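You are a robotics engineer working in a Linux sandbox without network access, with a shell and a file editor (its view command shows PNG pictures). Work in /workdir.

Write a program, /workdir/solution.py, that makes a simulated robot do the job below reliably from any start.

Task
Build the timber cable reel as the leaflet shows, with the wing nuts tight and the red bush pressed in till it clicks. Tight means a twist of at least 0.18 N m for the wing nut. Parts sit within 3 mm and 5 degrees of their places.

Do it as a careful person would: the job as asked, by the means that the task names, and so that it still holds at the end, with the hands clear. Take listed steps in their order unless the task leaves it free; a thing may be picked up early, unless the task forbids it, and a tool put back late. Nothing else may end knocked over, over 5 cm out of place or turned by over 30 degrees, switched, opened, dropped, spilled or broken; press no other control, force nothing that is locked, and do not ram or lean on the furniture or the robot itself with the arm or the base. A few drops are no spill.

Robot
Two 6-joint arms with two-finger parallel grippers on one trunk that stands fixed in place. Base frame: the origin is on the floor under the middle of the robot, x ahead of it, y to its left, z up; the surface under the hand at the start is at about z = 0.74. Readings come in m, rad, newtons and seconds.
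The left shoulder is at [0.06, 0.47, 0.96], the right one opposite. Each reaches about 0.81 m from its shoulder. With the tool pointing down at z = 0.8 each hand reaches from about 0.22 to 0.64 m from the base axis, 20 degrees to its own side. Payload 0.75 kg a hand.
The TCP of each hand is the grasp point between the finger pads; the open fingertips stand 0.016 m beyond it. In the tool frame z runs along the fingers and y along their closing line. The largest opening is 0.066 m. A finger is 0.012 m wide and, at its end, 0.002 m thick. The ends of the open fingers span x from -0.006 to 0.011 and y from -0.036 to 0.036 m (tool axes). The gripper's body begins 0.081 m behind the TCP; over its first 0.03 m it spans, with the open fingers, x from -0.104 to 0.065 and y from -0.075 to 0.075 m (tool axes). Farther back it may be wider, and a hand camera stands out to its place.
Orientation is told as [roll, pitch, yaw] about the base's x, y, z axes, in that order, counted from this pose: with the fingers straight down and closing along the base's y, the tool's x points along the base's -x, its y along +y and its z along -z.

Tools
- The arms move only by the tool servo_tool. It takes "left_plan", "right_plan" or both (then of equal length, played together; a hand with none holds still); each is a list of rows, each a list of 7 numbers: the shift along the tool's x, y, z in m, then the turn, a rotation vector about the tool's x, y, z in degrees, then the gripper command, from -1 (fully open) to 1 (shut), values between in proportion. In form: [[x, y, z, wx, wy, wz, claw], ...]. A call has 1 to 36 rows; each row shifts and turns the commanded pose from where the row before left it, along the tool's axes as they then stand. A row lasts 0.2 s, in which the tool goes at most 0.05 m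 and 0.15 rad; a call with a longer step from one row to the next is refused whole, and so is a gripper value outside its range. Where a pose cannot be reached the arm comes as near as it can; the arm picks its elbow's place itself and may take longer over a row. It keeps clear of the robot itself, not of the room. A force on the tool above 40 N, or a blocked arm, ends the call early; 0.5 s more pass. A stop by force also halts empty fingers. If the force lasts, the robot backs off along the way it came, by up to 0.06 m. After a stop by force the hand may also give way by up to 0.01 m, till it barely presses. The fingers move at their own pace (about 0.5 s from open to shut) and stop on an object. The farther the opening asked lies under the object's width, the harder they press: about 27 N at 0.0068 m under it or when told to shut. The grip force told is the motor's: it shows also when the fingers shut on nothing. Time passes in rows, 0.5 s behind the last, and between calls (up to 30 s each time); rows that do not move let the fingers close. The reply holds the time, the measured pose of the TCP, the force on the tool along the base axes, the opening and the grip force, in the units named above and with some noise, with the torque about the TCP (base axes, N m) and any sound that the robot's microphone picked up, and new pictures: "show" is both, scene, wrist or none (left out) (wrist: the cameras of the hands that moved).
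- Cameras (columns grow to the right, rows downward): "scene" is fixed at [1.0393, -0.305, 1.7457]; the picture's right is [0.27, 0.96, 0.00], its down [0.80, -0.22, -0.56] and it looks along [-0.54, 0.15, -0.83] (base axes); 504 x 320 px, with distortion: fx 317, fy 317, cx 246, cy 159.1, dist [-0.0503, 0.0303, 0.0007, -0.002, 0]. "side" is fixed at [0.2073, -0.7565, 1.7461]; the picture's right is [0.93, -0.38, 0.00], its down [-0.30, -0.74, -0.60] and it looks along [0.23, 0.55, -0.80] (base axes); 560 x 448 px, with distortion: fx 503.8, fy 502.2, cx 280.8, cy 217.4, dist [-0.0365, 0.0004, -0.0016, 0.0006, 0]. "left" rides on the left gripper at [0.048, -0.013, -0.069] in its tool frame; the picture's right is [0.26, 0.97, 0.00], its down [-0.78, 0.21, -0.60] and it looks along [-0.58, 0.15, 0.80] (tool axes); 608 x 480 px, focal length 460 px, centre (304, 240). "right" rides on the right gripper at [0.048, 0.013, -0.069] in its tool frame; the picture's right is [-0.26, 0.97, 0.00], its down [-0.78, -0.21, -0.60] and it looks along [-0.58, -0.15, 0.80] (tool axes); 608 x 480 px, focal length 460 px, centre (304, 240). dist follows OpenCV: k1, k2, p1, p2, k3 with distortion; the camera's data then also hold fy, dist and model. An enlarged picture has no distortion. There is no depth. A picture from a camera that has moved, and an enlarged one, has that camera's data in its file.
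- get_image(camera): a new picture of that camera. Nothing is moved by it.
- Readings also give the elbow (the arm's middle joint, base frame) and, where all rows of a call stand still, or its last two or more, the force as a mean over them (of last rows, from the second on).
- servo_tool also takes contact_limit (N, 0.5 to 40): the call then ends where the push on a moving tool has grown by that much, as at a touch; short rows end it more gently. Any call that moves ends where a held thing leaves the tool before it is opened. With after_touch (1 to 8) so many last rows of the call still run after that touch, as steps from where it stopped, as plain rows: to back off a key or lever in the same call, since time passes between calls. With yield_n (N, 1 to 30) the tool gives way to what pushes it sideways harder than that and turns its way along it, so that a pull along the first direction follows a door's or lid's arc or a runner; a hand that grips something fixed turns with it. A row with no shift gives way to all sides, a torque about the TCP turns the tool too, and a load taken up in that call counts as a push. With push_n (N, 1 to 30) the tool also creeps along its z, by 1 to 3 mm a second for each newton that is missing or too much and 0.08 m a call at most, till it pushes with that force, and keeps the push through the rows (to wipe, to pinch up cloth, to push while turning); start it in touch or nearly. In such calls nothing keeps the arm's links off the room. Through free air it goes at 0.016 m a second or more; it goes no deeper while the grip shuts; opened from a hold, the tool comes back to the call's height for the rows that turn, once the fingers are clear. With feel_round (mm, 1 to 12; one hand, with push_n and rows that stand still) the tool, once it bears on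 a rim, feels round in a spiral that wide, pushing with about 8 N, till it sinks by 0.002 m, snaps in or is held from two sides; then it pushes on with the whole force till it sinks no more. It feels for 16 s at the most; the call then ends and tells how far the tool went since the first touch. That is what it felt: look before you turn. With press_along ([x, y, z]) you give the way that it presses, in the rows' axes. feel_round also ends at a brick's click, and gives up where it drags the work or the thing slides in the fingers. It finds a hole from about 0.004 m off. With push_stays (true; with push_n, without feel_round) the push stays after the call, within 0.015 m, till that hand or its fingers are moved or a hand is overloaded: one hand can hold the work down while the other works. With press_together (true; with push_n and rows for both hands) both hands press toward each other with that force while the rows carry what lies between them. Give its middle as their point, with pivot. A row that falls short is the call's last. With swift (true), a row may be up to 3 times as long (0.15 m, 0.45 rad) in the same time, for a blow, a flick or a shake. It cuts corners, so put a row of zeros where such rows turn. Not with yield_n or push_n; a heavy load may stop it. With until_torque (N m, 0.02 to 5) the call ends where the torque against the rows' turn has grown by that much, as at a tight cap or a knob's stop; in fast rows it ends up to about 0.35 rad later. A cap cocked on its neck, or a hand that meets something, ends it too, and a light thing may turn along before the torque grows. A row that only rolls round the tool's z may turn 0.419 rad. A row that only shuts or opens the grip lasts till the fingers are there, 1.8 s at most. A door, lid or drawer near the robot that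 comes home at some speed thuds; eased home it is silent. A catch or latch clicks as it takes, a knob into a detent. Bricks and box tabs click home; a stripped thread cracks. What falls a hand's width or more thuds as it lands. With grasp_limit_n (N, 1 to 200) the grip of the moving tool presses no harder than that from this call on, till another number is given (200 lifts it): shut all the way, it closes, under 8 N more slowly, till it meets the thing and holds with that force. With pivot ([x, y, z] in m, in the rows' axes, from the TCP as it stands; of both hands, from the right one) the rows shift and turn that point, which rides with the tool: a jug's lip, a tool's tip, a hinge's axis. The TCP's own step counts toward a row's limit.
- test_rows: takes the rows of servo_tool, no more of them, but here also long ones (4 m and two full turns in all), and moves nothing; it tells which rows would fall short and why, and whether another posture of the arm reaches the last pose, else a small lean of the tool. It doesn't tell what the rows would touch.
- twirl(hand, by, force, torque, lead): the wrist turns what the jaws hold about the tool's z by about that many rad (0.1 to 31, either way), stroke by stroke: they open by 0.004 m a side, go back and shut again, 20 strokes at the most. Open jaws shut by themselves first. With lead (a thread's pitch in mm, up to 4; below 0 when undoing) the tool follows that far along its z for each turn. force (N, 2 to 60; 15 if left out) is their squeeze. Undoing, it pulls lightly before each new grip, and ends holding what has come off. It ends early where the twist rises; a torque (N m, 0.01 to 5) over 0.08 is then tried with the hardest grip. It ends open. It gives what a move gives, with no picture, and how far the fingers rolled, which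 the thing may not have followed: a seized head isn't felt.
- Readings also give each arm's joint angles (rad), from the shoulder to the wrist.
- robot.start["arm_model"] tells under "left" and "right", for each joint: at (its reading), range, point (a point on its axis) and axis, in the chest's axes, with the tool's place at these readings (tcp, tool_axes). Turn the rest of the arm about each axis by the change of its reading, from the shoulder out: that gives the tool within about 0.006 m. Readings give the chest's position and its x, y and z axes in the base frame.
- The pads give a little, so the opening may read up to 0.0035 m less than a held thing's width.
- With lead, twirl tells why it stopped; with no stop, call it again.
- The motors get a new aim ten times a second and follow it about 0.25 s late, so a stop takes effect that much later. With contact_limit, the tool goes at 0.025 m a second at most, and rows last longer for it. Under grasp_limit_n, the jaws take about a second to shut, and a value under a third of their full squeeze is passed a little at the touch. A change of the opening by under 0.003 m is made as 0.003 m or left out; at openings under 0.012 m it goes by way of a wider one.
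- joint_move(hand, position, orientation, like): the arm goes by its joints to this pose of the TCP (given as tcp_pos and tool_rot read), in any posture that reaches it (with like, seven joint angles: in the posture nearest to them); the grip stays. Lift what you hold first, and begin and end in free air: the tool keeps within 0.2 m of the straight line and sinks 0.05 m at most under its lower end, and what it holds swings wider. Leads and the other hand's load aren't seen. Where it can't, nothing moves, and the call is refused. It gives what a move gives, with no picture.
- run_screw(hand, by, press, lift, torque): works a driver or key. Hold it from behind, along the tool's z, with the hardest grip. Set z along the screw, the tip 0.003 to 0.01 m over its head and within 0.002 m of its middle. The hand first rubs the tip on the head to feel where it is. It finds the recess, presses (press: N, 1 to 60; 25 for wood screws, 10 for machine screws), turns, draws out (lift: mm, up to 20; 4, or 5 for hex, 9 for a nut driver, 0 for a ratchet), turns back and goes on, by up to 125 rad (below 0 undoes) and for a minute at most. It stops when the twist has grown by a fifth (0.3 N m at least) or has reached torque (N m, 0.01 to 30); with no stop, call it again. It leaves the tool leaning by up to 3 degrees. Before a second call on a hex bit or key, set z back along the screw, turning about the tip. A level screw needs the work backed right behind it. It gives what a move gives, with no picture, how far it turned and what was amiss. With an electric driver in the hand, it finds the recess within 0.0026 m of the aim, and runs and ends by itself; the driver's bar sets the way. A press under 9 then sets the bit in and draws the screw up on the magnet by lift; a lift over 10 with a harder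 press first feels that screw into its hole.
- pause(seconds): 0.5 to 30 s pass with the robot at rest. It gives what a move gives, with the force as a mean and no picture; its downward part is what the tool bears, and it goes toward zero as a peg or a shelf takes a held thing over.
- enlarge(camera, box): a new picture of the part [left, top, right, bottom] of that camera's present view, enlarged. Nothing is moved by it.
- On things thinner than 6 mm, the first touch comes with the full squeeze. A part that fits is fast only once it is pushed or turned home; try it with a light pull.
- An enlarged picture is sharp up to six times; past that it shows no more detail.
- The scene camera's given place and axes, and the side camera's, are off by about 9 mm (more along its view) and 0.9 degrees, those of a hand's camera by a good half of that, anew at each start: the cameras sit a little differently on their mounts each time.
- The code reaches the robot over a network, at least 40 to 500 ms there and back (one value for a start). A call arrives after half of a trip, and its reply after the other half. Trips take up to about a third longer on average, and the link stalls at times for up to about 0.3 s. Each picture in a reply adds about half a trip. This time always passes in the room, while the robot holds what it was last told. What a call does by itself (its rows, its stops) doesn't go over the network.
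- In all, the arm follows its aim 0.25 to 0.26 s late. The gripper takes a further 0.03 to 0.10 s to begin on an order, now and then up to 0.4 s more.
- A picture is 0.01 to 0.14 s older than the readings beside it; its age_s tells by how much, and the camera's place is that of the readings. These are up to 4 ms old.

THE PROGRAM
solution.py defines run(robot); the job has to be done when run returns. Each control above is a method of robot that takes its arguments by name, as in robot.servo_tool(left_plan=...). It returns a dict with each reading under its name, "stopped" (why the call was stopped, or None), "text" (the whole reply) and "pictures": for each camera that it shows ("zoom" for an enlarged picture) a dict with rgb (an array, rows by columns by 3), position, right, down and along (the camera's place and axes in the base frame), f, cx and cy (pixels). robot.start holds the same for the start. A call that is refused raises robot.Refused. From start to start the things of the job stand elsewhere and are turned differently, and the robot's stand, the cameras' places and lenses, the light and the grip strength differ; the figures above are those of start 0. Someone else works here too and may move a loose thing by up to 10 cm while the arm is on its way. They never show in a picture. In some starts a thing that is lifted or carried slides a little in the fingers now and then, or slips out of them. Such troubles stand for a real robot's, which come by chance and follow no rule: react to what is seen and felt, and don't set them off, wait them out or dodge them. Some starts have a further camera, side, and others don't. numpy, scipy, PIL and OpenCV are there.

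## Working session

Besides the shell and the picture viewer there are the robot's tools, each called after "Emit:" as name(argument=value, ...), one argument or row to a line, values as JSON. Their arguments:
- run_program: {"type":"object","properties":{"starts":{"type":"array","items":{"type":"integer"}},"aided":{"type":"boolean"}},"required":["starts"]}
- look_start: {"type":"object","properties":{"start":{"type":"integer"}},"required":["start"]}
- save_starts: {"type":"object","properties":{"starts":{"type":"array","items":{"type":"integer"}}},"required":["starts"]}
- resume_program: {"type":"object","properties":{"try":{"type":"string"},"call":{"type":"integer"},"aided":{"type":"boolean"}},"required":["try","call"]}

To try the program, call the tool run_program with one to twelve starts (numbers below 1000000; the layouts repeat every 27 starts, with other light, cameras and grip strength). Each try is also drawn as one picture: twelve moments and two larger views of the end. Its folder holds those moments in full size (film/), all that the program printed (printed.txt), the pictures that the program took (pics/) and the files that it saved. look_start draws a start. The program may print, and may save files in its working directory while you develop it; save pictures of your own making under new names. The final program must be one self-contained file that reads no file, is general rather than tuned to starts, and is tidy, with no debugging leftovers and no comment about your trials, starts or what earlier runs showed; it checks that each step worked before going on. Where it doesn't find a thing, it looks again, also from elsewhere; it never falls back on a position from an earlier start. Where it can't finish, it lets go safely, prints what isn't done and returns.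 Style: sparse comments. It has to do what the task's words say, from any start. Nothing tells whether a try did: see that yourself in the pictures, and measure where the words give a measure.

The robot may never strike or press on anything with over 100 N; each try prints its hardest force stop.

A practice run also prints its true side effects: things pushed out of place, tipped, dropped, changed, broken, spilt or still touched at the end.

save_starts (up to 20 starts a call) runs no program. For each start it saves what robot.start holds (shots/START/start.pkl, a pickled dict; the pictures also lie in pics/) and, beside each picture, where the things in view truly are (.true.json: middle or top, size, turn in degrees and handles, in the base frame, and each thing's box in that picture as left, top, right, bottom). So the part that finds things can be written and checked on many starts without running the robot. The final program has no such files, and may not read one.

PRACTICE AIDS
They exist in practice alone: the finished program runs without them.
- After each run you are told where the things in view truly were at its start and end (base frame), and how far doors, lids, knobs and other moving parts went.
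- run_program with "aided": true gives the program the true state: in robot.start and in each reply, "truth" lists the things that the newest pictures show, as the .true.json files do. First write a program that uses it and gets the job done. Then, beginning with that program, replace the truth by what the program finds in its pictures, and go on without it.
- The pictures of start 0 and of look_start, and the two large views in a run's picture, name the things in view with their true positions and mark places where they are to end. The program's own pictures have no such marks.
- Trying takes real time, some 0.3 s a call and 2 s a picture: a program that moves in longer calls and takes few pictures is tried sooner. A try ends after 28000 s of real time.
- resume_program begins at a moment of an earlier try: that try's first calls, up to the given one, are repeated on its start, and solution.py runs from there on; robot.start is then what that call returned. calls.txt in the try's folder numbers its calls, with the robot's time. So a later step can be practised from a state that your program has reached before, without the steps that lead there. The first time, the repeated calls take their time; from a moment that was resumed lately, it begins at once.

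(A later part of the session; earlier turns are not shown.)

```bash
cd /workdir; mkdir -p v; python3 -c "
import cv2, numpy as np
ims=[cv2.imread(f'shots/{s}/pics/000_scene.png') for s in range(12)]
print([i.shape for i in ims])
ims=[cv2.resize(i,(504,320)) for i in ims]
cv2.imwrite('v/scenes.png',np.vstack([np.hstack(ims[i*3:i*3+3]) for i in range(4)]))
"
```

```text
[(320, 504, 3), (320, 504, 3), (320, 504, 3), (320, 504, 3), (320, 504, 3), (320, 504, 3), (320, 504, 3), (320, 504, 3), (320, 504, 3), (320, 504, 3), (320, 504, 3), (320, 504, 3)]
```

View /workdir/v/scenes.png

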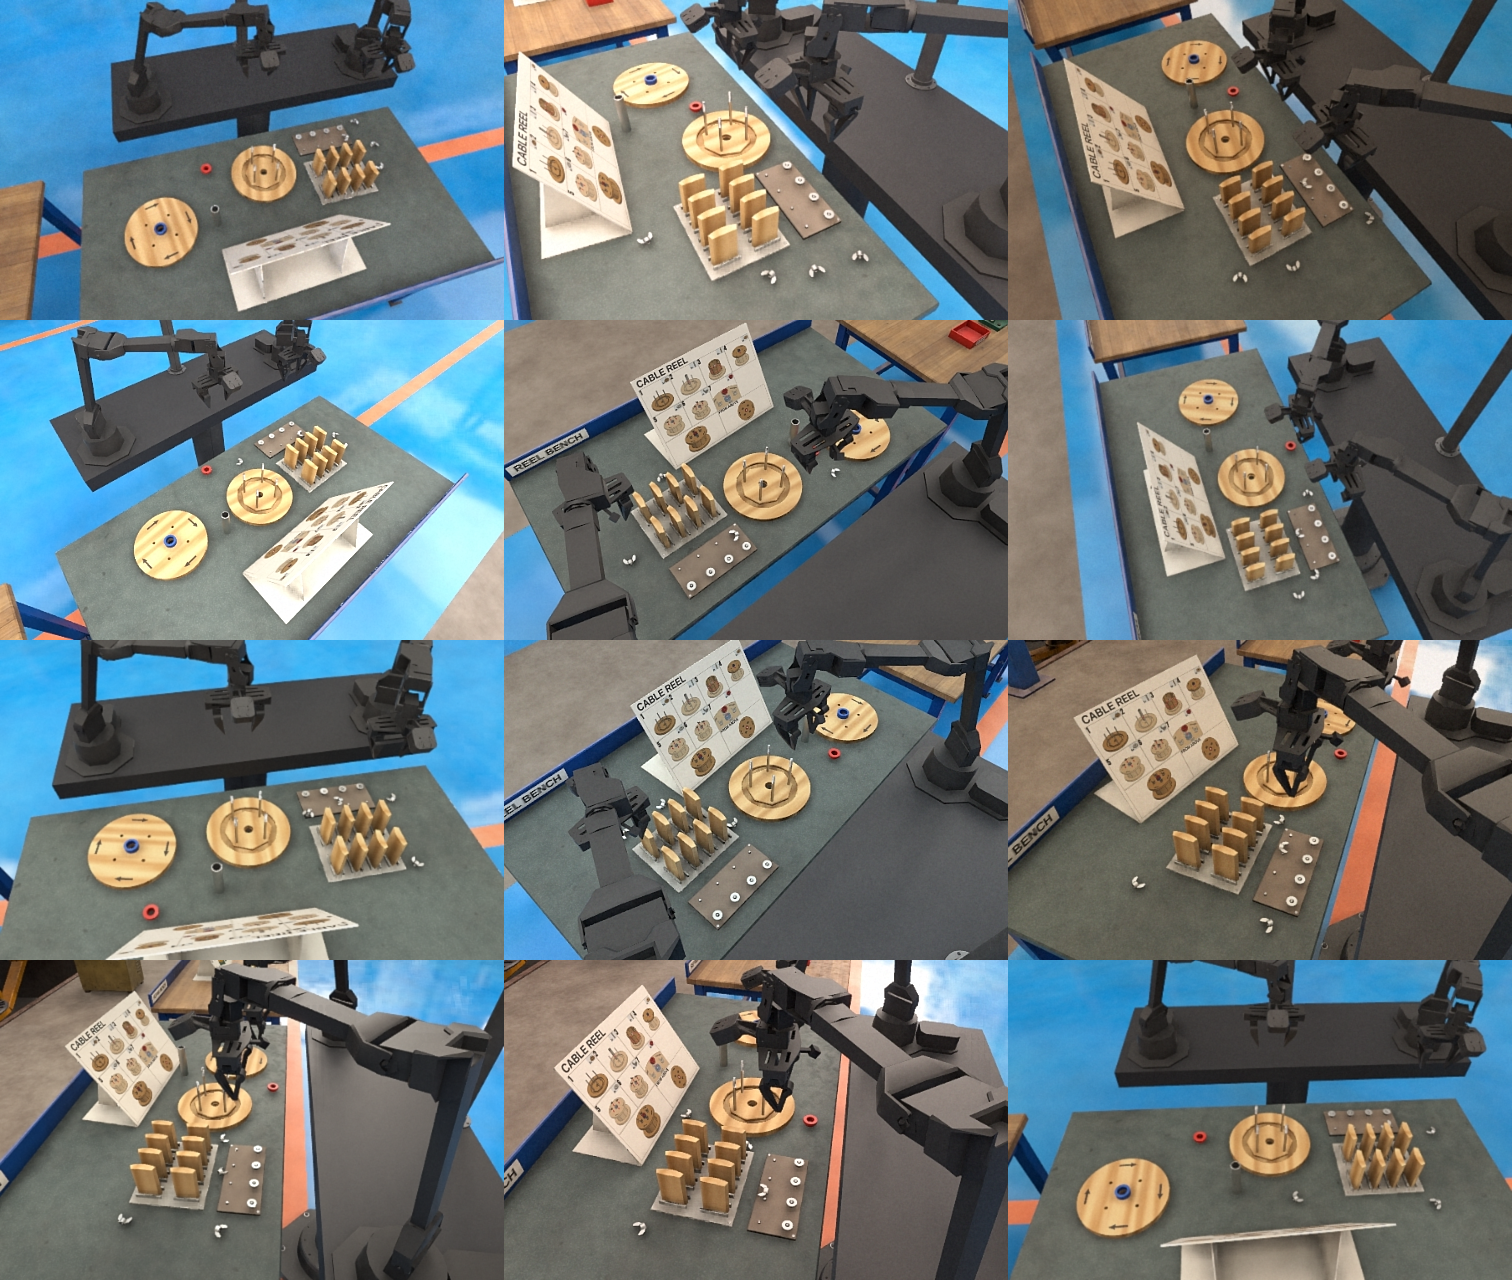

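```bash
cd /workdir; cat > solution.py <<'EOF'
import numpy as np, cv2
from scipy.spatial.transform import Rotation as Rot
R0=np.diag([-1.,1,-1])
def Rof(rpy): return Rot.from_euler('xyz',rpy).as_matrix()@R0
def run(robot):
    r=robot.start
    print([a for a in dir(robot) if not a.startswith('_')])
    def go(hand,p,rpy,g=-1,show='none'):
        nonlocal r
        P=np.array(r[hand+'_tcp_pos']);R=Rof(r[hand+'_tool_rot'])
        Rt=Rof(rpy); rv=Rot.from_matrix(R.T@Rt).as_rotvec()
        n=int(max(np.linalg.norm(np.array(p)-P)/0.04,np.linalg.norm(rv)/0.12))+1
        rows=[]
        for i in range(n):
            rows.append([*(R.T@((np.array(p)-P)/n)),*np.degrees(rv/n),g])
            R=R@Rot.from_rotvec(rv/n).as_matrix()
        r=robot.servo_tool(**{hand+'_plan':[[float(x) for x in q] for q in rows]},show=show)
        print(r['text'])
    go('right',[0.55,-0.12,1.02],[0,-0.35,0],show='wrist')
    for b in ([0,0,304,240],[304,0,608,240],[0,240,304,480],[304,240,608,480],[152,120,456,360]):
        z=robot.enlarge(camera='right',box=b)
        print(z['text'], {k:(v if k!='rgb' else v.shape) for k,v in z['pictures']['zoom'].items()})
    z=robot.enlarge(camera='side',box=[320,50,520,260])
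    z=robot.enlarge(camera='side',box=[210,160,340,290])
    z=robot.enlarge(camera='side',box=[180,80,320,220])
    z=robot.enlarge(camera='side',box=[330,280,470,420])
EOF
```

```text
(no output)
```

Emit:
run_program(
  starts=[0],
)

```text
start 0: the program ran to its end; ended at 6 s after 10 calls; force stops 0; side effects: none; picture: runs/003_start0/film.png
truly, at the start (base frame, m): lower flange middle [0.445, -0.088, 0.803], turned -9.0 degrees; spindle tube middle [0.594, -0.295, 0.797], turned -57.0 degrees; upper flange middle [0.575, -0.482, 0.756], turned -167.0 degrees; stave middle [0.485, 0.107, 0.796], turned -90.0 degrees; stave middle [0.485, 0.159, 0.796], turned -90.0 degrees; stave middle [0.485, 0.211, 0.796], turned -90.0 degrees; stave middle [0.485, 0.263, 0.796], turned -90.0 degrees; stave middle [0.58, 0.107, 0.796], turned -90.0 degrees; stave middle [0.58, 0.159, 0.796], turned -90.0 degrees; stave middle [0.58, 0.211, 0.796], turned -90.0 degrees; stave middle [0.58, 0.263, 0.796], turned -90.0 degrees; thick washer middle [0.325, 0.095, 0.758], turned -90.0 degrees; thick washer middle [0.325, 0.155, 0.758], turned -90.0 degrees; thick washer middle [0.325, 0.215, 0.758], turned -90.0 degrees; thick washer middle [0.325, 0.275, 0.758], turned -90.0 degrees; wing nut middle [0.301, 0.355, 0.748], turned 60.0 degrees
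truly, at the end (base frame, m): lower flange middle [0.445, -0.088, 0.803], turned -9.0 degrees; spindle tube middle [0.594, -0.295, 0.797], turned -57.0 degrees; upper flange middle [0.575, -0.482, 0.756], turned -167.0 degrees; stave middle [0.485, 0.107, 0.796], turned -90.0 degrees; stave middle [0.485, 0.159, 0.796], turned -90.0 degrees; stave middle [0.485, 0.211, 0.796], turned -90.0 degrees; stave middle [0.485, 0.263, 0.796], turned -90.0 degrees; stave middle [0.58, 0.107, 0.796], turned -90.0 degrees; stave middle [0.58, 0.159, 0.796], turned -90.0 degrees; stave middle [0.58, 0.211, 0.796], turned -90.0 degrees; stave middle [0.58, 0.263, 0.796], turned -90.0 degrees; thick washer middle [0.325, 0.095, 0.758], turned -90.0 degrees; thick washer middle [0.325, 0.155, 0.758], turned -90.0 degrees; thick washer middle [0.325, 0.215, 0.758], turned -90.0 degrees; thick washer middle [0.325, 0.275, 0.758], turned -90.0 degrees; wing nut middle [0.301, 0.355, 0.748], turned 60.0 degrees
['Refused', 'start']
clock: 2.5
left_tcp_pos: [0.362, 0.2942, 1.0751]
left_tool_rot: [0.004, 0.014, -0.001]
left_contact_force: [1.3, -0.1, 0.4]
left_wrist_torque: [0.01, 0.04, -0.01]
left_width: 0.066
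left_grasp_force: 0.0
left_joint angles: [0.524, -0.024, 0.0, 1.55, 0.005, 1.63, 0.522]
left_elbow: [0.1048, 0.4441, 1.261]
right_tcp_pos: [0.5498, -0.1201, 1.022]
right_tool_rot: [0.005, -0.342, -0.009]
right_contact_force: [-11.0, -9.1, -3.2]
right_wrist_torque: [-0.05, -0.02, -0.06]
right_width: 0.066
right_grasp_force: 0.1
right_joint angles: [0.691, 0.853, 0.0, 0.386, -0.213, 1.634, 0.654]
right_elbow: [0.2639, -0.3008, 1.112]
right joints allow a turn about the tool's z of: [2.443, -3.665]
chest position: [0.0001, 0.0002, 0.9599]
chest axes: [[1.0, 0.0, 0.0], [0.0, 1.0, 0.0], [0.0, 0.0, 1.0]]
2.00 times; it has an f, cx and cy of its own {'position': array([ 0.4813, -0.1075,  1.0715]), 'right': array([0.2476, 0.9646, 0.0914]), 'down': array([ 0.5295, -0.2137,  0.821 ]), 'along': array([ 0.8113, -0.1549, -0.5637]), 'f': 920.9, 'cx': 608.0, 'cy': 480.0, 'age_s': 0.022, 'rgb': (480, 608, 3)}
2.00 times; it has an f, cx and cy of its own {'position': array([ 0.4814, -0.1074,  1.0719]), 'right': array([0.2474, 0.9645, 0.0925]), 'down': array([ 0.5288, -0.2143,  0.8212]), 'along': array([ 0.8119, -0.1543, -0.563 ]), 'f': 920.9, 'cx': 0.0, 'cy': 480.0, 'age_s': 0.035, 'rgb': (480, 608, 3)}
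2.00 times; it has an f, cx and cy of its own {'position': array([ 0.4814, -0.1074,  1.0719]), 'right': array([0.2473, 0.9645, 0.0926]), 'down': array([ 0.5287, -0.2144,  0.8212]), 'along': array([ 0.812 , -0.1543, -0.563 ]), 'f': 920.9, 'cx': 608.0, 'cy': 0.0, 'age_s': 0.02, 'rgb': (480, 608, 3)}
2.00 times; it has an f, cx and cy of its own {'position': array([ 0.4814, -0.1074,  1.0719]), 'right': array([0.2473, 0.9645, 0.0927]), 'down': array([ 0.5286, -0.2145,  0.8213]), 'along': array([ 0.812 , -0.1542, -0.5629]), 'f': 920.9, 'cx': 0.0, 'cy': 0.0, 'age_s': 0.04, 'rgb': (480, 608, 3)}
2.00 times; it has an f, cx and cy of its own {'position': array([ 0.4814, -0.1074,  1.0719]), 'right': array([0.2473, 0.9645, 0.0928]), 'down': array([ 0.5286, -0.2145,  0.8213]), 'along': array([ 0.8121, -0.1542, -0.5629]), 'f': 920.9, 'cx': 304.0, 'cy': 240.0, 'age_s': 0.049, 'rgb': (480, 608, 3)}
```

```bash
cd /workdir; ls -R runs | head -60; cat runs/003_start0/calls.txt; cd runs/003_start0/pics; python3 -c "
import cv2,glob,numpy as np
f=sorted(glob.glob('*zoom*.png'));print(f)
im=[cv2.imread(x) for x in f]
big=np.vstack([np.hstack(im[0:2]),np.hstack(im[2:4])])
cv2.imwrite('/workdir/v/a.png',big[::-1,::-1])
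"
```

```text
runs:
003_start0

runs/003_start0:
calls.txt
film
film.png
pics
printed.txt
solution.py

runs/003_start0/film:
00_0s.png
01_0s.png
02_0s.png
03_5s.png
04_5s.png
05_5s.png
06_5s.png
07_5s.png
08_5s.png
09_6s.png
10_6s.png
11_6s.png

runs/003_start0/pics:
000_left.json
000_left.png
000_right.json
000_right.png
000_scene.json
000_scene.png
000_side.json
000_side.png
001_right.json
001_right.png
002_zoom.json
002_zoom.png
003_zoom.json
003_zoom.png
004_zoom.json
004_zoom.png
005_zoom.json
005_zoom.png
006_zoom.json
006_zoom.png
007_zoom.json
007_zoom.png
008_zoom.json
008_zoom.png
009_zoom.json
009_zoom.png
011_zoom.json
011_zoom.png
1 2.5 s servo_tool
2 2.8 s enlarge
3 3.3 s enlarge
4 3.6 s enlarge
5 3.9 s enlarge
6 4.2 s enlarge
7 4.6 s enlarge
8 4.9 s enlarge
9 5.2 s enlarge
10 5.6 s enlarge
['002_zoom.png', '003_zoom.png', '004_zoom.png', '005_zoom.png', '006_zoom.png', '007_zoom.png', '008_zoom.png', '009_zoom.png', '011_zoom.png']
```

View /workdir/v/a.png

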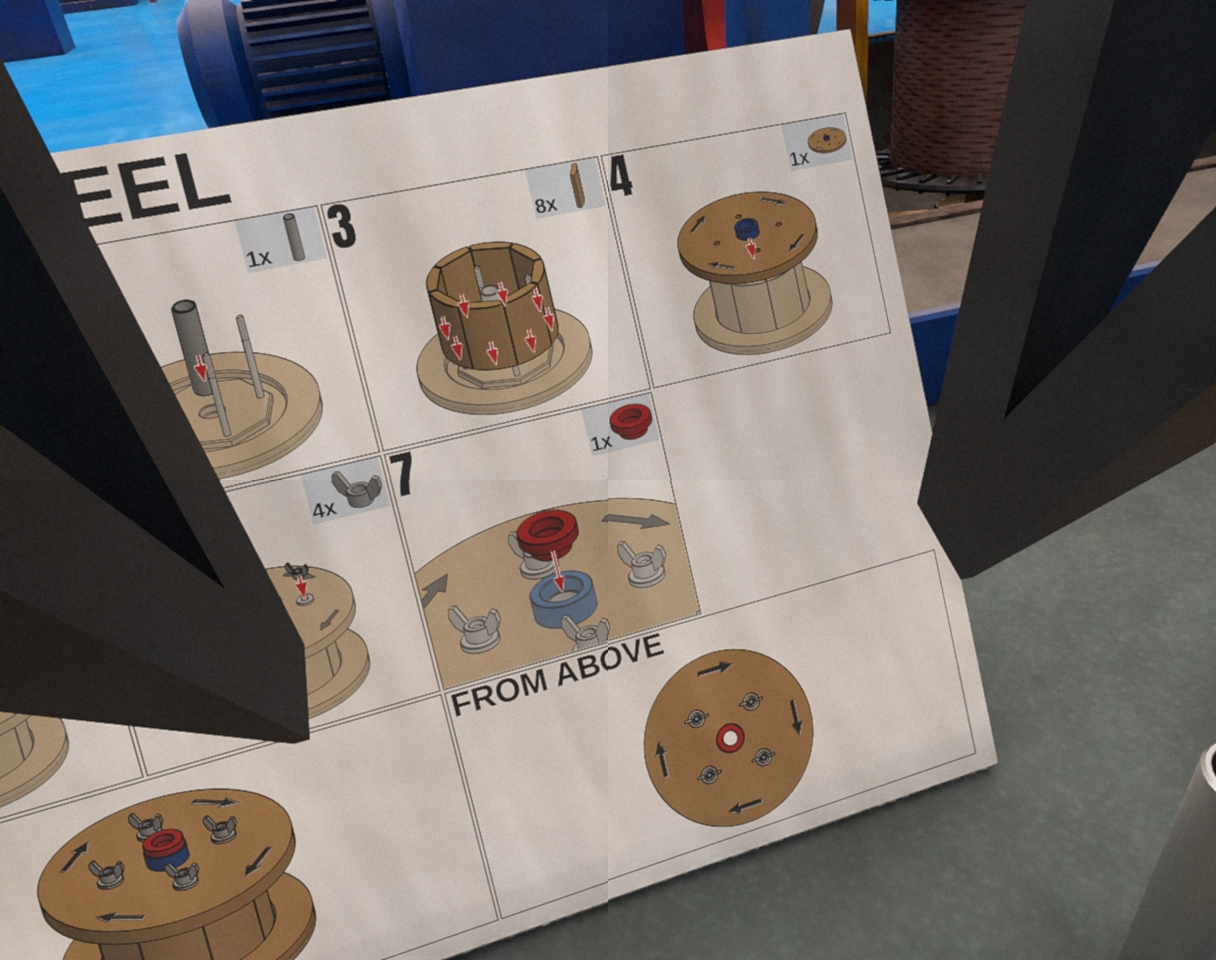

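```bash
cd /workdir/runs/003_start0/pics; python3 -c "
import cv2,glob,numpy as np
f=sorted(glob.glob('*zoom*.png'))
im=[cv2.imread(x) for x in f]
print([i.shape for i in im])
im=[cv2.resize(i,(600,600)) for i in im[5:]]
big=np.vstack([np.hstack(im[0:2]),np.hstack(im[2:4])])
cv2.imwrite('/workdir/v/a.png',big)
"; python3 -c "import mujoco; print(mujoco.__version__)"; python3 -m pip list 2>/dev/null; ls $(python3 -c "import numpy,os;print(os.path.dirname(os.path.dirname(numpy.__file__)))")
```

```text
[(480, 608, 3), (480, 608, 3), (480, 608, 3), (480, 608, 3), (480, 608, 3), (445, 560, 3), (445, 560, 3), (445, 560, 3), (445, 560, 3)]
3.10.0
OpenGL
PIL
__pycache__
absl
absl_py-2.2.2.dist-info
etils
etils-1.12.0.dist-info
fsspec
fsspec-2024.12.0.dist-info
glfw
glfw-2.10.0.dist-info
importlib_resources
importlib_resources-6.4.4.dist-info
mujoco
mujoco-3.10.0.dist-info
mujoco.libs
numpy
numpy-2.3.5.dist-info
numpy.libs
pillow-12.3.0.dist-info
pillow.libs
pyopengl-3.1.10.dist-info
scipy
scipy-1.16.1.dist-info
scipy.libs
typing_extensions-4.15.0.dist-info
typing_extensions.py
zipp
zipp-3.21.0.dist-info
```

View /workdir/v/a.png

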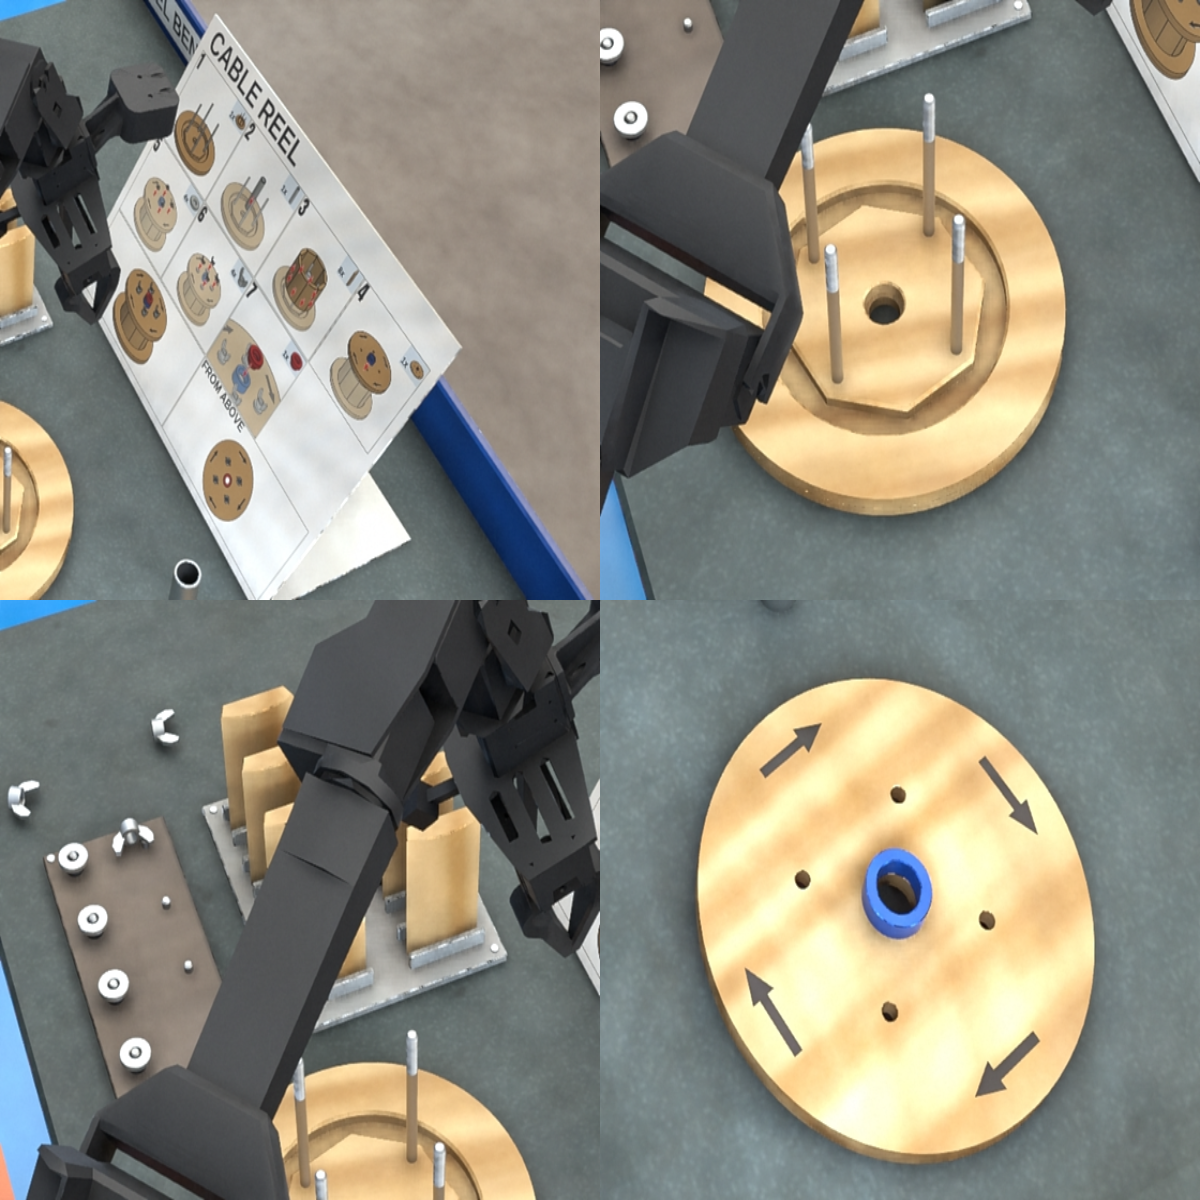

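View /workdir/runs/003_start0/film.png

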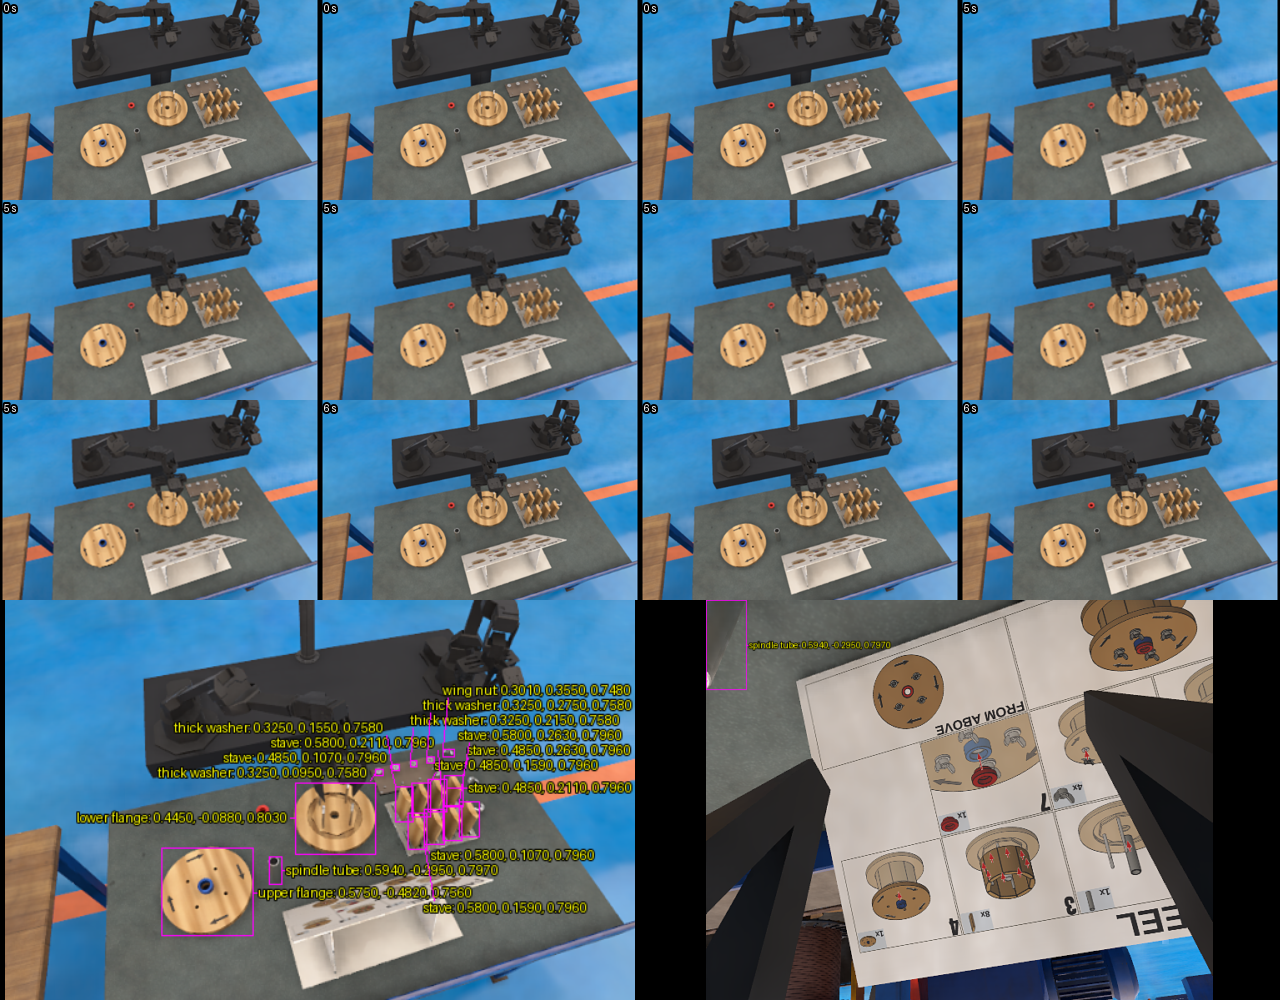

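```bash
cd /workdir; cat > solution.py <<'EOF'
import numpy as np, cv2, pickle, time, os, sys
from scipy.spatial.transform import Rotation as Rot
R0=np.diag([-1.,1,-1])
def Rof(rpy): return Rot.from_euler('xyz',rpy).as_matrix()@R0
def run(robot):
    r=robot.start
    print(os.getcwd(), os.path.exists('/workdir/shots'), os.cpu_count())
    log=[]
    t0=time.time()
    def brief(hand,tag):
        print(tag, round(time.time()-t0,1), r['clock'], r[hand+'_tcp_pos'], r[hand+'_tool_rot'], r[hand+'_contact_force'], r[hand+'_width'], r['stopped'])
    def rows(hand,rw,**k):
        nonlocal r
        r=robot.servo_tool(**{hand+'_plan':[[float(x) for x in q] for q in rw]},**k)
        log.append(r)
    def go(hand,p,rpy,g=-1,show='none'):
        P=np.array(r[hand+'_tcp_pos']);R=Rof(r[hand+'_tool_rot'])
        Rt=Rof(rpy); rv=Rot.from_matrix(R.T@Rt).as_rotvec()
        n=int(max(np.linalg.norm(np.array(p)-P)/0.04,np.linalg.norm(rv)/0.12))+1
        rw=[]
        for i in range(n):
            rw.append([*(R.T@((np.array(p)-P)/n)),*np.degrees(rv/n),g])
            R=R@Rot.from_rotvec(rv/n).as_matrix()
        rw+= [[0,0,0,0,0,0,g]]*2
        rows(hand,rw,show=show)
        brief(hand,f'go {p} {rpy}')
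    def zoom(c,b):
        log.append(robot.enlarge(camera=c,box=b))
    go('right',[0.45,-0.15,0.97],[0,0,0.6],show='wrist')
    for i in range(3):
        rows('right',[[0,0,0,0,0,0,-1]]); brief('right','still')
    for d in (0.001,)*6+(-0.001,)*8:
        rows('right',[[d,0,0,0,0,0,-1]]); brief('right',f'x{d}')
    for d in (0.001,)*6+(-0.001,)*8:
        rows('right',[[0,d,0,0,0,0,-1]]); brief('right',f'y{d}')
    for d in (0.001,)*6+(-0.001,)*8:
        rows('right',[[0,0,d,0,0,0,-1]]); brief('right',f'z{d}')
    for d in (0.5,)*6+(-0.5,)*8:
        rows('right',[[0,0,0,d,0,0,-1]]); brief('right',f'wx{d}')
    for g in (0,0.5,1):
        rows('right',[[0,0,0,0,0,0,g]]*3,show='wrist'); brief('right',f'g{g}')
    go('right',[0.43,-0.10,0.90],[0,0,0.6],show='wrist')
    go('right',[0.43,-0.10,0.97],[0,0,0.6])
    go('right',[0.34,-0.27,0.95],[0,0,0.0])
    go('right',[0.34,-0.27,0.80],[0,0,0.0],show='wrist')
    go('right',[0.34,-0.27,0.95],[0,0,0.0])
    go('right',[0.55,-0.48,0.95],[0,0,0.0])
    go('right',[0.55,-0.48,0.84],[0,0,0.0],show='wrist')
    go('right',[0.45,-0.4,1.0],[0,0,0.0])
    go('left',[0.48,0.263,0.90],[0,0,0],show='wrist')
    go('left',[0.45,0.23,0.90],[0,0,-1.0],show='wrist')
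    go('left',[0.33,0.27,0.90],[0,0,0])
    go('left',[0.33,0.27,0.80],[0,0,0],show='wrist')
    go('left',[0.30,0.355,0.79],[0,0,0],show='wrist')
    zoom('left',[204,100,404,258])
    go('left',[0.30,0.355,0.95],[0,0,0])
    go('left',[0.55,0.15,1.0],[0,-0.5,0],show='wrist')
    pickle.dump(log,open('log.pkl','wb'))
    print(r['text'])
EOF
```

```text
(no output)
```

Emit:
run_program(
  starts=[0],
)

```text
start 0: the program ran to its end; ended at 97 s after 79 calls; force stops 0; side effects: none; picture: runs/004_start0/film.png
truly, at the start (base frame, m): lower flange middle [0.445, -0.088, 0.803], turned -9.0 degrees; spindle tube middle [0.594, -0.295, 0.797], turned -57.0 degrees; upper flange middle [0.575, -0.482, 0.756], turned -167.0 degrees; stave middle [0.485, 0.107, 0.796], turned -90.0 degrees; stave middle [0.485, 0.159, 0.796], turned -90.0 degrees; stave middle [0.485, 0.211, 0.796], turned -90.0 degrees; stave middle [0.485, 0.263, 0.796], turned -90.0 degrees; stave middle [0.58, 0.107, 0.796], turned -90.0 degrees; stave middle [0.58, 0.159, 0.796], turned -90.0 degrees; stave middle [0.58, 0.211, 0.796], turned -90.0 degrees; stave middle [0.58, 0.263, 0.796], turned -90.0 degrees; thick washer middle [0.325, 0.095, 0.758], turned -90.0 degrees; thick washer middle [0.325, 0.155, 0.758], turned -90.0 degrees; thick washer middle [0.325, 0.215, 0.758], turned -90.0 degrees; thick washer middle [0.325, 0.275, 0.758], turned -90.0 degrees; wing nut middle [0.301, 0.355, 0.748], turned 60.0 degrees
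truly, at the end (base frame, m): lower flange middle [0.445, -0.088, 0.803], turned -9.0 degrees; spindle tube middle [0.594, -0.295, 0.797], turned -57.0 degrees; upper flange middle [0.575, -0.482, 0.756], turned -167.0 degrees; stave middle [0.485, 0.107, 0.796], turned -90.0 degrees; stave middle [0.485, 0.159, 0.796], turned -90.0 degrees; stave middle [0.485, 0.211, 0.796], turned -90.0 degrees; stave middle [0.485, 0.263, 0.796], turned -90.0 degrees; stave middle [0.58, 0.107, 0.796], turned -90.0 degrees; stave middle [0.58, 0.159, 0.796], turned -90.0 degrees; stave middle [0.58, 0.211, 0.796], turned -90.0 degrees; stave middle [0.58, 0.263, 0.796], turned -90.0 degrees; thick washer middle [0.325, 0.095, 0.758], turned -90.0 degrees; thick washer middle [0.325, 0.155, 0.758], turned -90.0 degrees; thick washer middle [0.325, 0.215, 0.758], turned -90.0 degrees; wing nut middle [0.301, 0.355, 0.748], turned 60.0 degrees; wing nut middle [0.375, 0.277, 0.756], turned -1.0 degrees
4291, -0.1012, 0.9557] [-0.007, 0.023, 0.602] [-4.9, -5.2, -4.3] 0.0658 None
go [0.34, -0.27, 0.95] [0, 0, 0.0] 56.4 68.6 [0.3389, -0.267, 0.954] [0.009, -0.003, 0.002] [8.1, 5.8, 0.5] 0.0658 None
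go [0.34, -0.27, 0.8] [0, 0, 0.0] 58.5 70.6 [0.3445, -0.2685, 0.8062] [0.016, -0.016, -0.007] [1.0, 2.7, 3.7] 0.0658 None
go [0.34, -0.27, 0.95] [0, 0, 0.0] 60.0 72.7 [0.3378, -0.2722, 0.9391] [-0.014, 0.025, 0.0] [0.8, 0.2, -6.2] 0.0658 None
go [0.55, -0.48, 0.95] [0, 0, 0.0] 62.2 75.3 [0.5507, -0.4803, 0.9587] [0.009, -0.012, -0.001] [-12.8, 0.4, -1.7] 0.0658 None
go [0.55, -0.48, 0.84] [0, 0, 0.0] 64.3 77.1 [0.5542, -0.4771, 0.8431] [0.009, -0.011, 0.0] [2.5, -1.0, 3.4] 0.0658 None
go [0.45, -0.4, 1.0] [0, 0, 0.0] 66.0 79.5 [0.4483, -0.4012, 0.9923] [-0.01, 0.021, 0.002] [4.1, 0.4, -1.9] 0.0658 None
go [0.48, 0.263, 0.9] [0, 0, 0] 68.8 81.9 [0.4781, 0.2646, 0.9007] [0.002, 0.011, -0.002] [-8.5, 3.9, 0.6] 0.066 None
go [0.45, 0.23, 0.9] [0, 0, -1.0] 71.7 84.9 [0.4521, 0.2292, 0.8907] [-0.005, 0.009, -0.991] [10.5, -6.8, -1.1] 0.066 None
go [0.33, 0.27, 0.9] [0, 0, 0] 74.1 87.9 [0.3312, 0.2703, 0.9022] [-0.004, -0.01, -0.009] [7.3, -5.5, -0.4] 0.066 None
go [0.33, 0.27, 0.8] [0, 0, 0] 76.1 89.7 [0.3321, 0.2668, 0.8078] [-0.012, -0.021, 0.0] [2.1, -1.3, 3.6] 0.066 None
go [0.3, 0.355, 0.79] [0, 0, 0] 78.1 91.6 [0.2982, 0.3553, 0.7854] [0.005, 0.016, 0.002] [6.6, -3.0, -5.6] 0.066 None
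go [0.3, 0.355, 0.95] [0, 0, 0] 80.9 94.2 [0.2952, 0.3583, 0.9475] [0.007, 0.009, 0.0] [0.6, -0.2, -5.1] 0.066 None
go [0.55, 0.15, 1.0] [0, -0.5, 0] 84.2 97.0 [0.5504, 0.1506, 1.0075] [-0.002, -0.508, 0.002] [-10.0, 7.8, -3.9] 0.066 None
clock: 97.0
left_tcp_pos: [0.5504, 0.1506, 1.0075]
left_tool_rot: [-0.002, -0.508, 0.002]
left_contact_force: [-10.0, 7.8, -3.9]
left_mean force: [-8.98, 7.58, -2.9]
left_wrist_torque: [-0.12, -0.11, -0.04]
left_width: 0.066
left_grasp_force: 0.0
left_joint angles: [0.682, 0.546, 0.0, 1.035, -0.337, 1.175, 0.752]
left_elbow: [0.2202, 0.3399, 1.1849]
right_tcp_pos: [0.4478, -0.4006, 0.994]
right_tool_rot: [-0.01, 0.019, 0.003]
right_contact_force: [2.1, 0.3, -0.7]
right_mean force: [2.53, 0.4, -0.89]
right_wrist_torque: [0.1, -0.07, 0.02]
right_width: 0.0658
right_grasp_force: 0.1
right_joint angles: [0.18, 0.148, 0.0, 1.604, -0.007, 1.41, 0.178]
right_elbow: [0.161, -0.451, 1.2479]
left joints allow a turn about the tool's z of: [3.665, -2.269]
chest position: [0.0001, 0.0002, 0.9599]
chest axes: [[1.0, 0.0, 0.0], [0.0, 1.0, 0.0], [0.0, 0.0, 1.0]]
```

```bash
cd /workdir; ls runs runs/*4_start0 runs/*4_start0/pics
```

```text
runs:
003_start0
004_start0

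runs/004_start0:
calls.txt
film
film.png
log.pkl
pics
printed.txt
solution.py

runs/004_start0/pics:
000_left.json
000_left.png
000_right.json
000_right.png
000_scene.json
000_scene.png
000_side.json
000_side.png
001_right.json
001_right.png
071_right.json
071_right.png
072_right.json
072_right.png
074_right.json
074_right.png
075_right.json
075_right.png
079_right.json
079_right.png
083_right.json
083_right.png
086_left.json
086_left.png
087_left.json
087_left.png
090_left.json
090_left.png
091_left.json
091_left.png
093_zoom.json
093_zoom.png
095_left.json
095_left.png
```

```bash
cd /workdir; head -70 runs/004_start0/printed.txt | cut -c1-130; cat > mont.py <<'EOF'
import cv2,sys,numpy as np,os
def mont(files,out,cols=3,w=None):
    im=[cv2.imread(f) if isinstance(f,str) else f for f in files]
    H,W=480,608
    if w: H,W=int(480*w/608),w
    o=[]
    for f,i in zip(files,im):
        i=cv2.resize(i,(W,H),interpolation=cv2.INTER_AREA)
        if isinstance(f,str): cv2.putText(i,os.path.basename(f),(4,14),0,0.5,(0,255,255),1)
        o.append(i)
    while len(o)%cols: o.append(np.zeros_like(o[0]))
    cv2.imwrite(out,np.vstack([np.hstack(o[i:i+cols]) for i in range(0,len(o),cols)]))
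if __name__=='__main__':
    mont(sys.argv[3:],'/workdir/v/a.png',int(sys.argv[1]),int(sys.argv[2]))
EOF
python3 mont.py 3 608 runs/004_start0/pics/0{01,7,8}*t.png
```

```text
/workdir/runs/004_start0 True 2
go [0.45, -0.15, 0.97] [0, 0, 0.6] 2.3 2.3 [0.4478, -0.1525, 0.9705] [0.004, 0.005, 0.59] [-9.2, -7.6, -2.4] 0.066 None
still 3.0 3.3 [0.4479, -0.1523, 0.9706] [0.004, 0.004, 0.59] [-8.9, -7.3, -1.4] 0.066 None
still 3.6 4.2 [0.448, -0.1522, 0.9707] [0.004, 0.004, 0.59] [-7.8, -6.9, -1.9] 0.066 None
still 4.1 5.2 [0.4481, -0.152, 0.9707] [0.004, 0.004, 0.59] [-8.6, -5.8, -0.9] 0.066 None
x0.001 5.1 6.1 [0.448, -0.1518, 0.9708] [0.004, 0.004, 0.59] [-7.1, -5.3, -1.4] 0.066 None
x0.001 5.7 7.0 [0.4481, -0.1517, 0.9708] [0.004, 0.002, 0.59] [-4.7, -3.6, -0.5] 0.066 None
x0.001 6.3 8.0 [0.4485, -0.1513, 0.9708] [0.003, 0.0, 0.595] [4.0, 4.0, 2.9] 0.066 None
x0.001 6.9 8.9 [0.4475, -0.1522, 0.9678] [0.004, 0.005, 0.597] [7.0, 6.5, 2.8] 0.066 None
x0.001 7.5 9.8 [0.4471, -0.1526, 0.9668] [0.004, 0.009, 0.597] [7.4, 6.0, 2.2] 0.066 None
x0.001 8.1 10.8 [0.4465, -0.1529, 0.9658] [0.004, 0.01, 0.597] [8.9, 6.4, 2.2] 0.066 None
x-0.001 9.1 11.7 [0.4464, -0.153, 0.9658] [0.004, 0.01, 0.597] [4.7, 3.1, 0.3] 0.066 None
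x-0.001 9.7 12.6 [0.4463, -0.153, 0.9658] [0.004, 0.01, 0.597] [1.5, 1.7, -1.0] 0.066 None
x-0.001 10.3 13.5 [0.4464, -0.1529, 0.966] [0.004, 0.01, 0.597] [-4.5, -4.3, -3.4] 0.066 None
x-0.001 10.8 14.4 [0.4471, -0.1521, 0.9686] [0.005, 0.005, 0.597] [-9.1, -6.5, -3.9] 0.066 None
x-0.001 11.4 15.3 [0.4472, -0.152, 0.9687] [0.005, 0.005, 0.597] [-6.5, -5.3, -1.5] 0.066 None
x-0.001 12.0 16.2 [0.4488, -0.151, 0.9713] [0.005, 0.0, 0.597] [-9.7, -7.7, -3.7] 0.066 None
x-0.001 12.7 17.1 [0.4501, -0.1501, 0.9719] [0.005, -0.002, 0.597] [-9.5, -8.4, -2.5] 0.066 None
x-0.001 13.3 18.1 [0.4506, -0.1494, 0.9713] [0.005, -0.002, 0.597] [-9.9, -8.5, -3.4] 0.066 None
y0.001 13.8 19.1 [0.4507, -0.1493, 0.9717] [0.005, 0.0, 0.597] [-11.0, -7.6, -3.7] 0.066 None
y0.001 14.5 20.0 [0.4507, -0.1491, 0.971] [0.005, 0.0, 0.597] [-10.1, -9.7, -2.6] 0.066 None
y0.001 15.2 20.9 [0.4499, -0.1482, 0.9712] [0.005, 0.0, 0.599] [-5.4, -4.1, -0.3] 0.066 None
y0.001 15.9 21.9 [0.4499, -0.1481, 0.9711] [0.005, 0.0, 0.6] [-4.7, -4.0, -0.7] 0.066 None
y0.001 17.0 22.8 [0.4491, -0.1471, 0.971] [0.005, 0.0, 0.6] [-7.8, -6.3, -2.7] 0.066 None
y0.001 17.7 23.7 [0.4482, -0.1459, 0.9712] [0.005, 0.0, 0.6] [-5.7, -5.6, -0.9] 0.066 None
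y-0.001 18.4 24.7 [0.4482, -0.1458, 0.9712] [0.005, 0.0, 0.6] [-5.1, -4.8, -0.7] 0.066 None
y-0.001 19.1 25.6 [0.4482, -0.1458, 0.9711] [0.005, 0.0, 0.6] [-4.8, -4.3, -0.4] 0.066 None
y-0.001 19.8 26.5 [0.4483, -0.1457, 0.9711] [0.005, 0.0, 0.6] [-4.3, -1.7, -0.9] 0.066 None
y-0.001 20.6 27.6 [0.4491, -0.1465, 0.9711] [0.005, 0.0, 0.6] [-1.9, -0.5, 0.3] 0.066 None
y-0.001 21.7 28.5 [0.4491, -0.1466, 0.971] [0.005, 0.0, 0.6] [-2.7, -1.3, 0.1] 0.066 None
y-0.001 22.5 29.5 [0.4499, -0.1473, 0.9709] [0.005, 0.0, 0.6] [-2.0, -0.4, -0.3] 0.066 None
y-0.001 23.2 30.4 [0.4505, -0.1482, 0.9708] [0.005, 0.0, 0.599] [-1.0, 0.0, 0.5] 0.066 None
y-0.001 23.9 31.3 [0.4511, -0.1494, 0.9706] [0.005, 0.0, 0.599] [-1.8, -0.6, 1.0] 0.066 None
z0.001 24.7 32.3 [0.4513, -0.1495, 0.9706] [0.005, 0.0, 0.599] [-0.8, -0.3, -0.5] 0.066 None
z0.001 25.5 33.2 [0.4519, -0.1489, 0.9706] [0.005, -0.003, 0.599] [1.2, 0.9, 2.9] 0.066 None
z0.001 26.6 34.2 [0.4519, -0.149, 0.9704] [0.005, -0.002, 0.599] [2.0, 0.8, 3.1] 0.066 None
z0.001 27.3 35.1 [0.4522, -0.1488, 0.9702] [0.005, -0.003, 0.599] [0.0, 0.1, 2.9] 0.066 None
z0.001 27.9 36.0 [0.4527, -0.1487, 0.9691] [0.007, -0.005, 0.599] [3.1, 2.3, 3.6] 0.066 None
z0.001 28.7 36.9 [0.4523, -0.1489, 0.9674] [0.007, -0.005, 0.599] [3.1, 2.3, 3.2] 0.066 None
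z-0.001 29.4 37.8 [0.4524, -0.1492, 0.9673] [0.007, -0.003, 0.599] [-2.1, -0.7, 0.9] 0.066 None
z-0.001 30.2 38.8 [0.4522, -0.1496, 0.9672] [0.005, -0.002, 0.599] [-6.6, -6.0, -1.5] 0.066 None
z-0.001 31.2 39.6 [0.4521, -0.1497, 0.9672] [0.005, 0.0, 0.599] [-3.4, -3.7, -1.6] 0.066 None
z-0.001 31.9 40.6 [0.4517, -0.15, 0.9673] [0.005, 0.002, 0.598] [-5.0, -3.4, -2.4] 0.066 None
z-0.001 32.6 41.5 [0.4513, -0.1502, 0.968] [0.005, 0.004, 0.598] [-8.5, -7.2, -3.9] 0.066 None
z-0.001 33.3 42.4 [0.4513, -0.1503, 0.9686] [0.005, 0.005, 0.599] [-7.9, -6.7, -4.3] 0.066 None
z-0.001 33.9 43.4 [0.4511, -0.1505, 0.969] [0.005, 0.007, 0.599] [-4.6, -4.3, -2.8] 0.066 None
z-0.001 34.7 44.3 [0.451, -0.1507, 0.9695] [0.005, 0.007, 0.599] [-7.7, -5.6, -4.5] 0.066 None
wx0.5 35.6 45.2 [0.4511, -0.1511, 0.9706] [0.004, 0.008, 0.599] [-7.7, -5.8, -3.1] 0.066 None
wx0.5 36.3 46.1 [0.4523, -0.1525, 0.9707] [-0.005, 0.007, 0.599] [-0.3, -0.1, -0.4] 0.066 None
wx0.5 37.1 47.2 [0.4525, -0.1527, 0.9708] [-0.016, 0.007, 0.599] [-6.1, -5.5, -2.2] 0.066 None
wx0.5 37.9 48.2 [0.4526, -0.1513, 0.9709] [-0.026, 0.002, 0.6] [3.0, 1.9, 1.1] 0.066 None
wx0.5 38.5 49.1 [0.4524, -0.1523, 0.9721] [-0.033, 0.005, 0.602] [-9.6, -7.8, -3.7] 0.066 None
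wx0.5 39.2 50.0 [0.4523, -0.1519, 0.9723] [-0.047, 0.003, 0.602] [-7.6, -7.5, -2.7] 0.066 None
wx-0.5 40.3 51.0 [0.4528, -0.1502, 0.9723] [-0.042, -0.003, 0.602] [3.9, 3.7, 2.6] 0.066 None
wx-0.5 41.0 51.9 [0.4507, -0.1497, 0.9722] [-0.035, 0.004, 0.604] [-4.6, -4.1, -1.7] 0.066 None
wx-0.5 41.7 52.9 [0.4511, -0.1494, 0.9721] [-0.021, 0.002, 0.599] [-3.4, -2.3, -1.5] 0.066 None
wx-0.5 42.4 53.8 [0.4519, -0.1485, 0.9721] [-0.016, -0.002, 0.598] [4.9, 4.7, 2.8] 0.066 None
wx-0.5 43.1 54.8 [0.4521, -0.1493, 0.9721] [-0.002, 0.0, 0.599] [3.6, 3.1, 2.0] 0.066 None
wx-0.5 43.8 55.7 [0.4521, -0.1493, 0.972] [-0.002, 0.0, 0.599] [3.9, 3.5, 2.8] 0.066 None
wx-0.5 44.9 56.6 [0.4518, -0.149, 0.9719] [0.011, 0.001, 0.599] [0.6, 1.5, 0.0] 0.066 None
wx-0.5 45.5 57.5 [0.452, -0.1494, 0.9719] [0.022, 0.004, 0.597] [-5.3, -3.1, -1.5] 0.066 None
g0 47.2 59.1 [0.4514, -0.1498, 0.972] [0.025, 0.007, 0.597] [-6.9, -6.1, -2.5] 0.033 None
g0.5 49.2 61.0 [0.4518, -0.15, 0.972] [0.023, 0.005, 0.597] [-2.4, -2.5, -0.7] 0.0169 None
g1 51.1 62.6 [0.4523, -0.1492, 0.9717] [0.025, 0.002, 0.597] [-2.8, -2.2, -0.8] 0.0 None
go [0.43, -0.1, 0.9] [0, 0, 0.6] 53.0 64.5 [0.4302, -0.0995, 0.9064] [0.002, -0.012, 0.602] [1.0, 1.3, 3.7] 0.0658 None
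go [0.43, -0.1, 0.97] [0, 0, 0.6] 54.3 66.3 [0.4291, -0.1012, 0.9557] [-0.007, 0.023, 0.602] [-4.9, -5.2, -4.3] 0.0658 None
go [0.34, -0.27, 0.95] [0, 0, 0.0] 56.4 68.6 [0.3389, -0.267, 0.954] [0.009, -0.003, 0.002] [8.1, 5.8, 0.5] 0.0658 None
go [0.34, -0.27, 0.8] [0, 0, 0.0] 58.5 70.6 [0.3445, -0.2685, 0.8062] [0.016, -0.016, -0.007] [1.0, 2.7, 3.7] 0.0658 None
go [0.34, -0.27, 0.95] [0, 0, 0.0] 60.0 72.7 [0.3378, -0.2722, 0.9391] [-0.014, 0.025, 0.0] [0.8, 0.2, -6.2] 0.0658 None
go [0.55, -0.48, 0.95] [0, 0, 0.0] 62.2 75.3 [0.5507, -0.4803, 0.9587] [0.009, -0.012, -0.001] [-12.8, 0.4, -1.7] 0.0658 None
```

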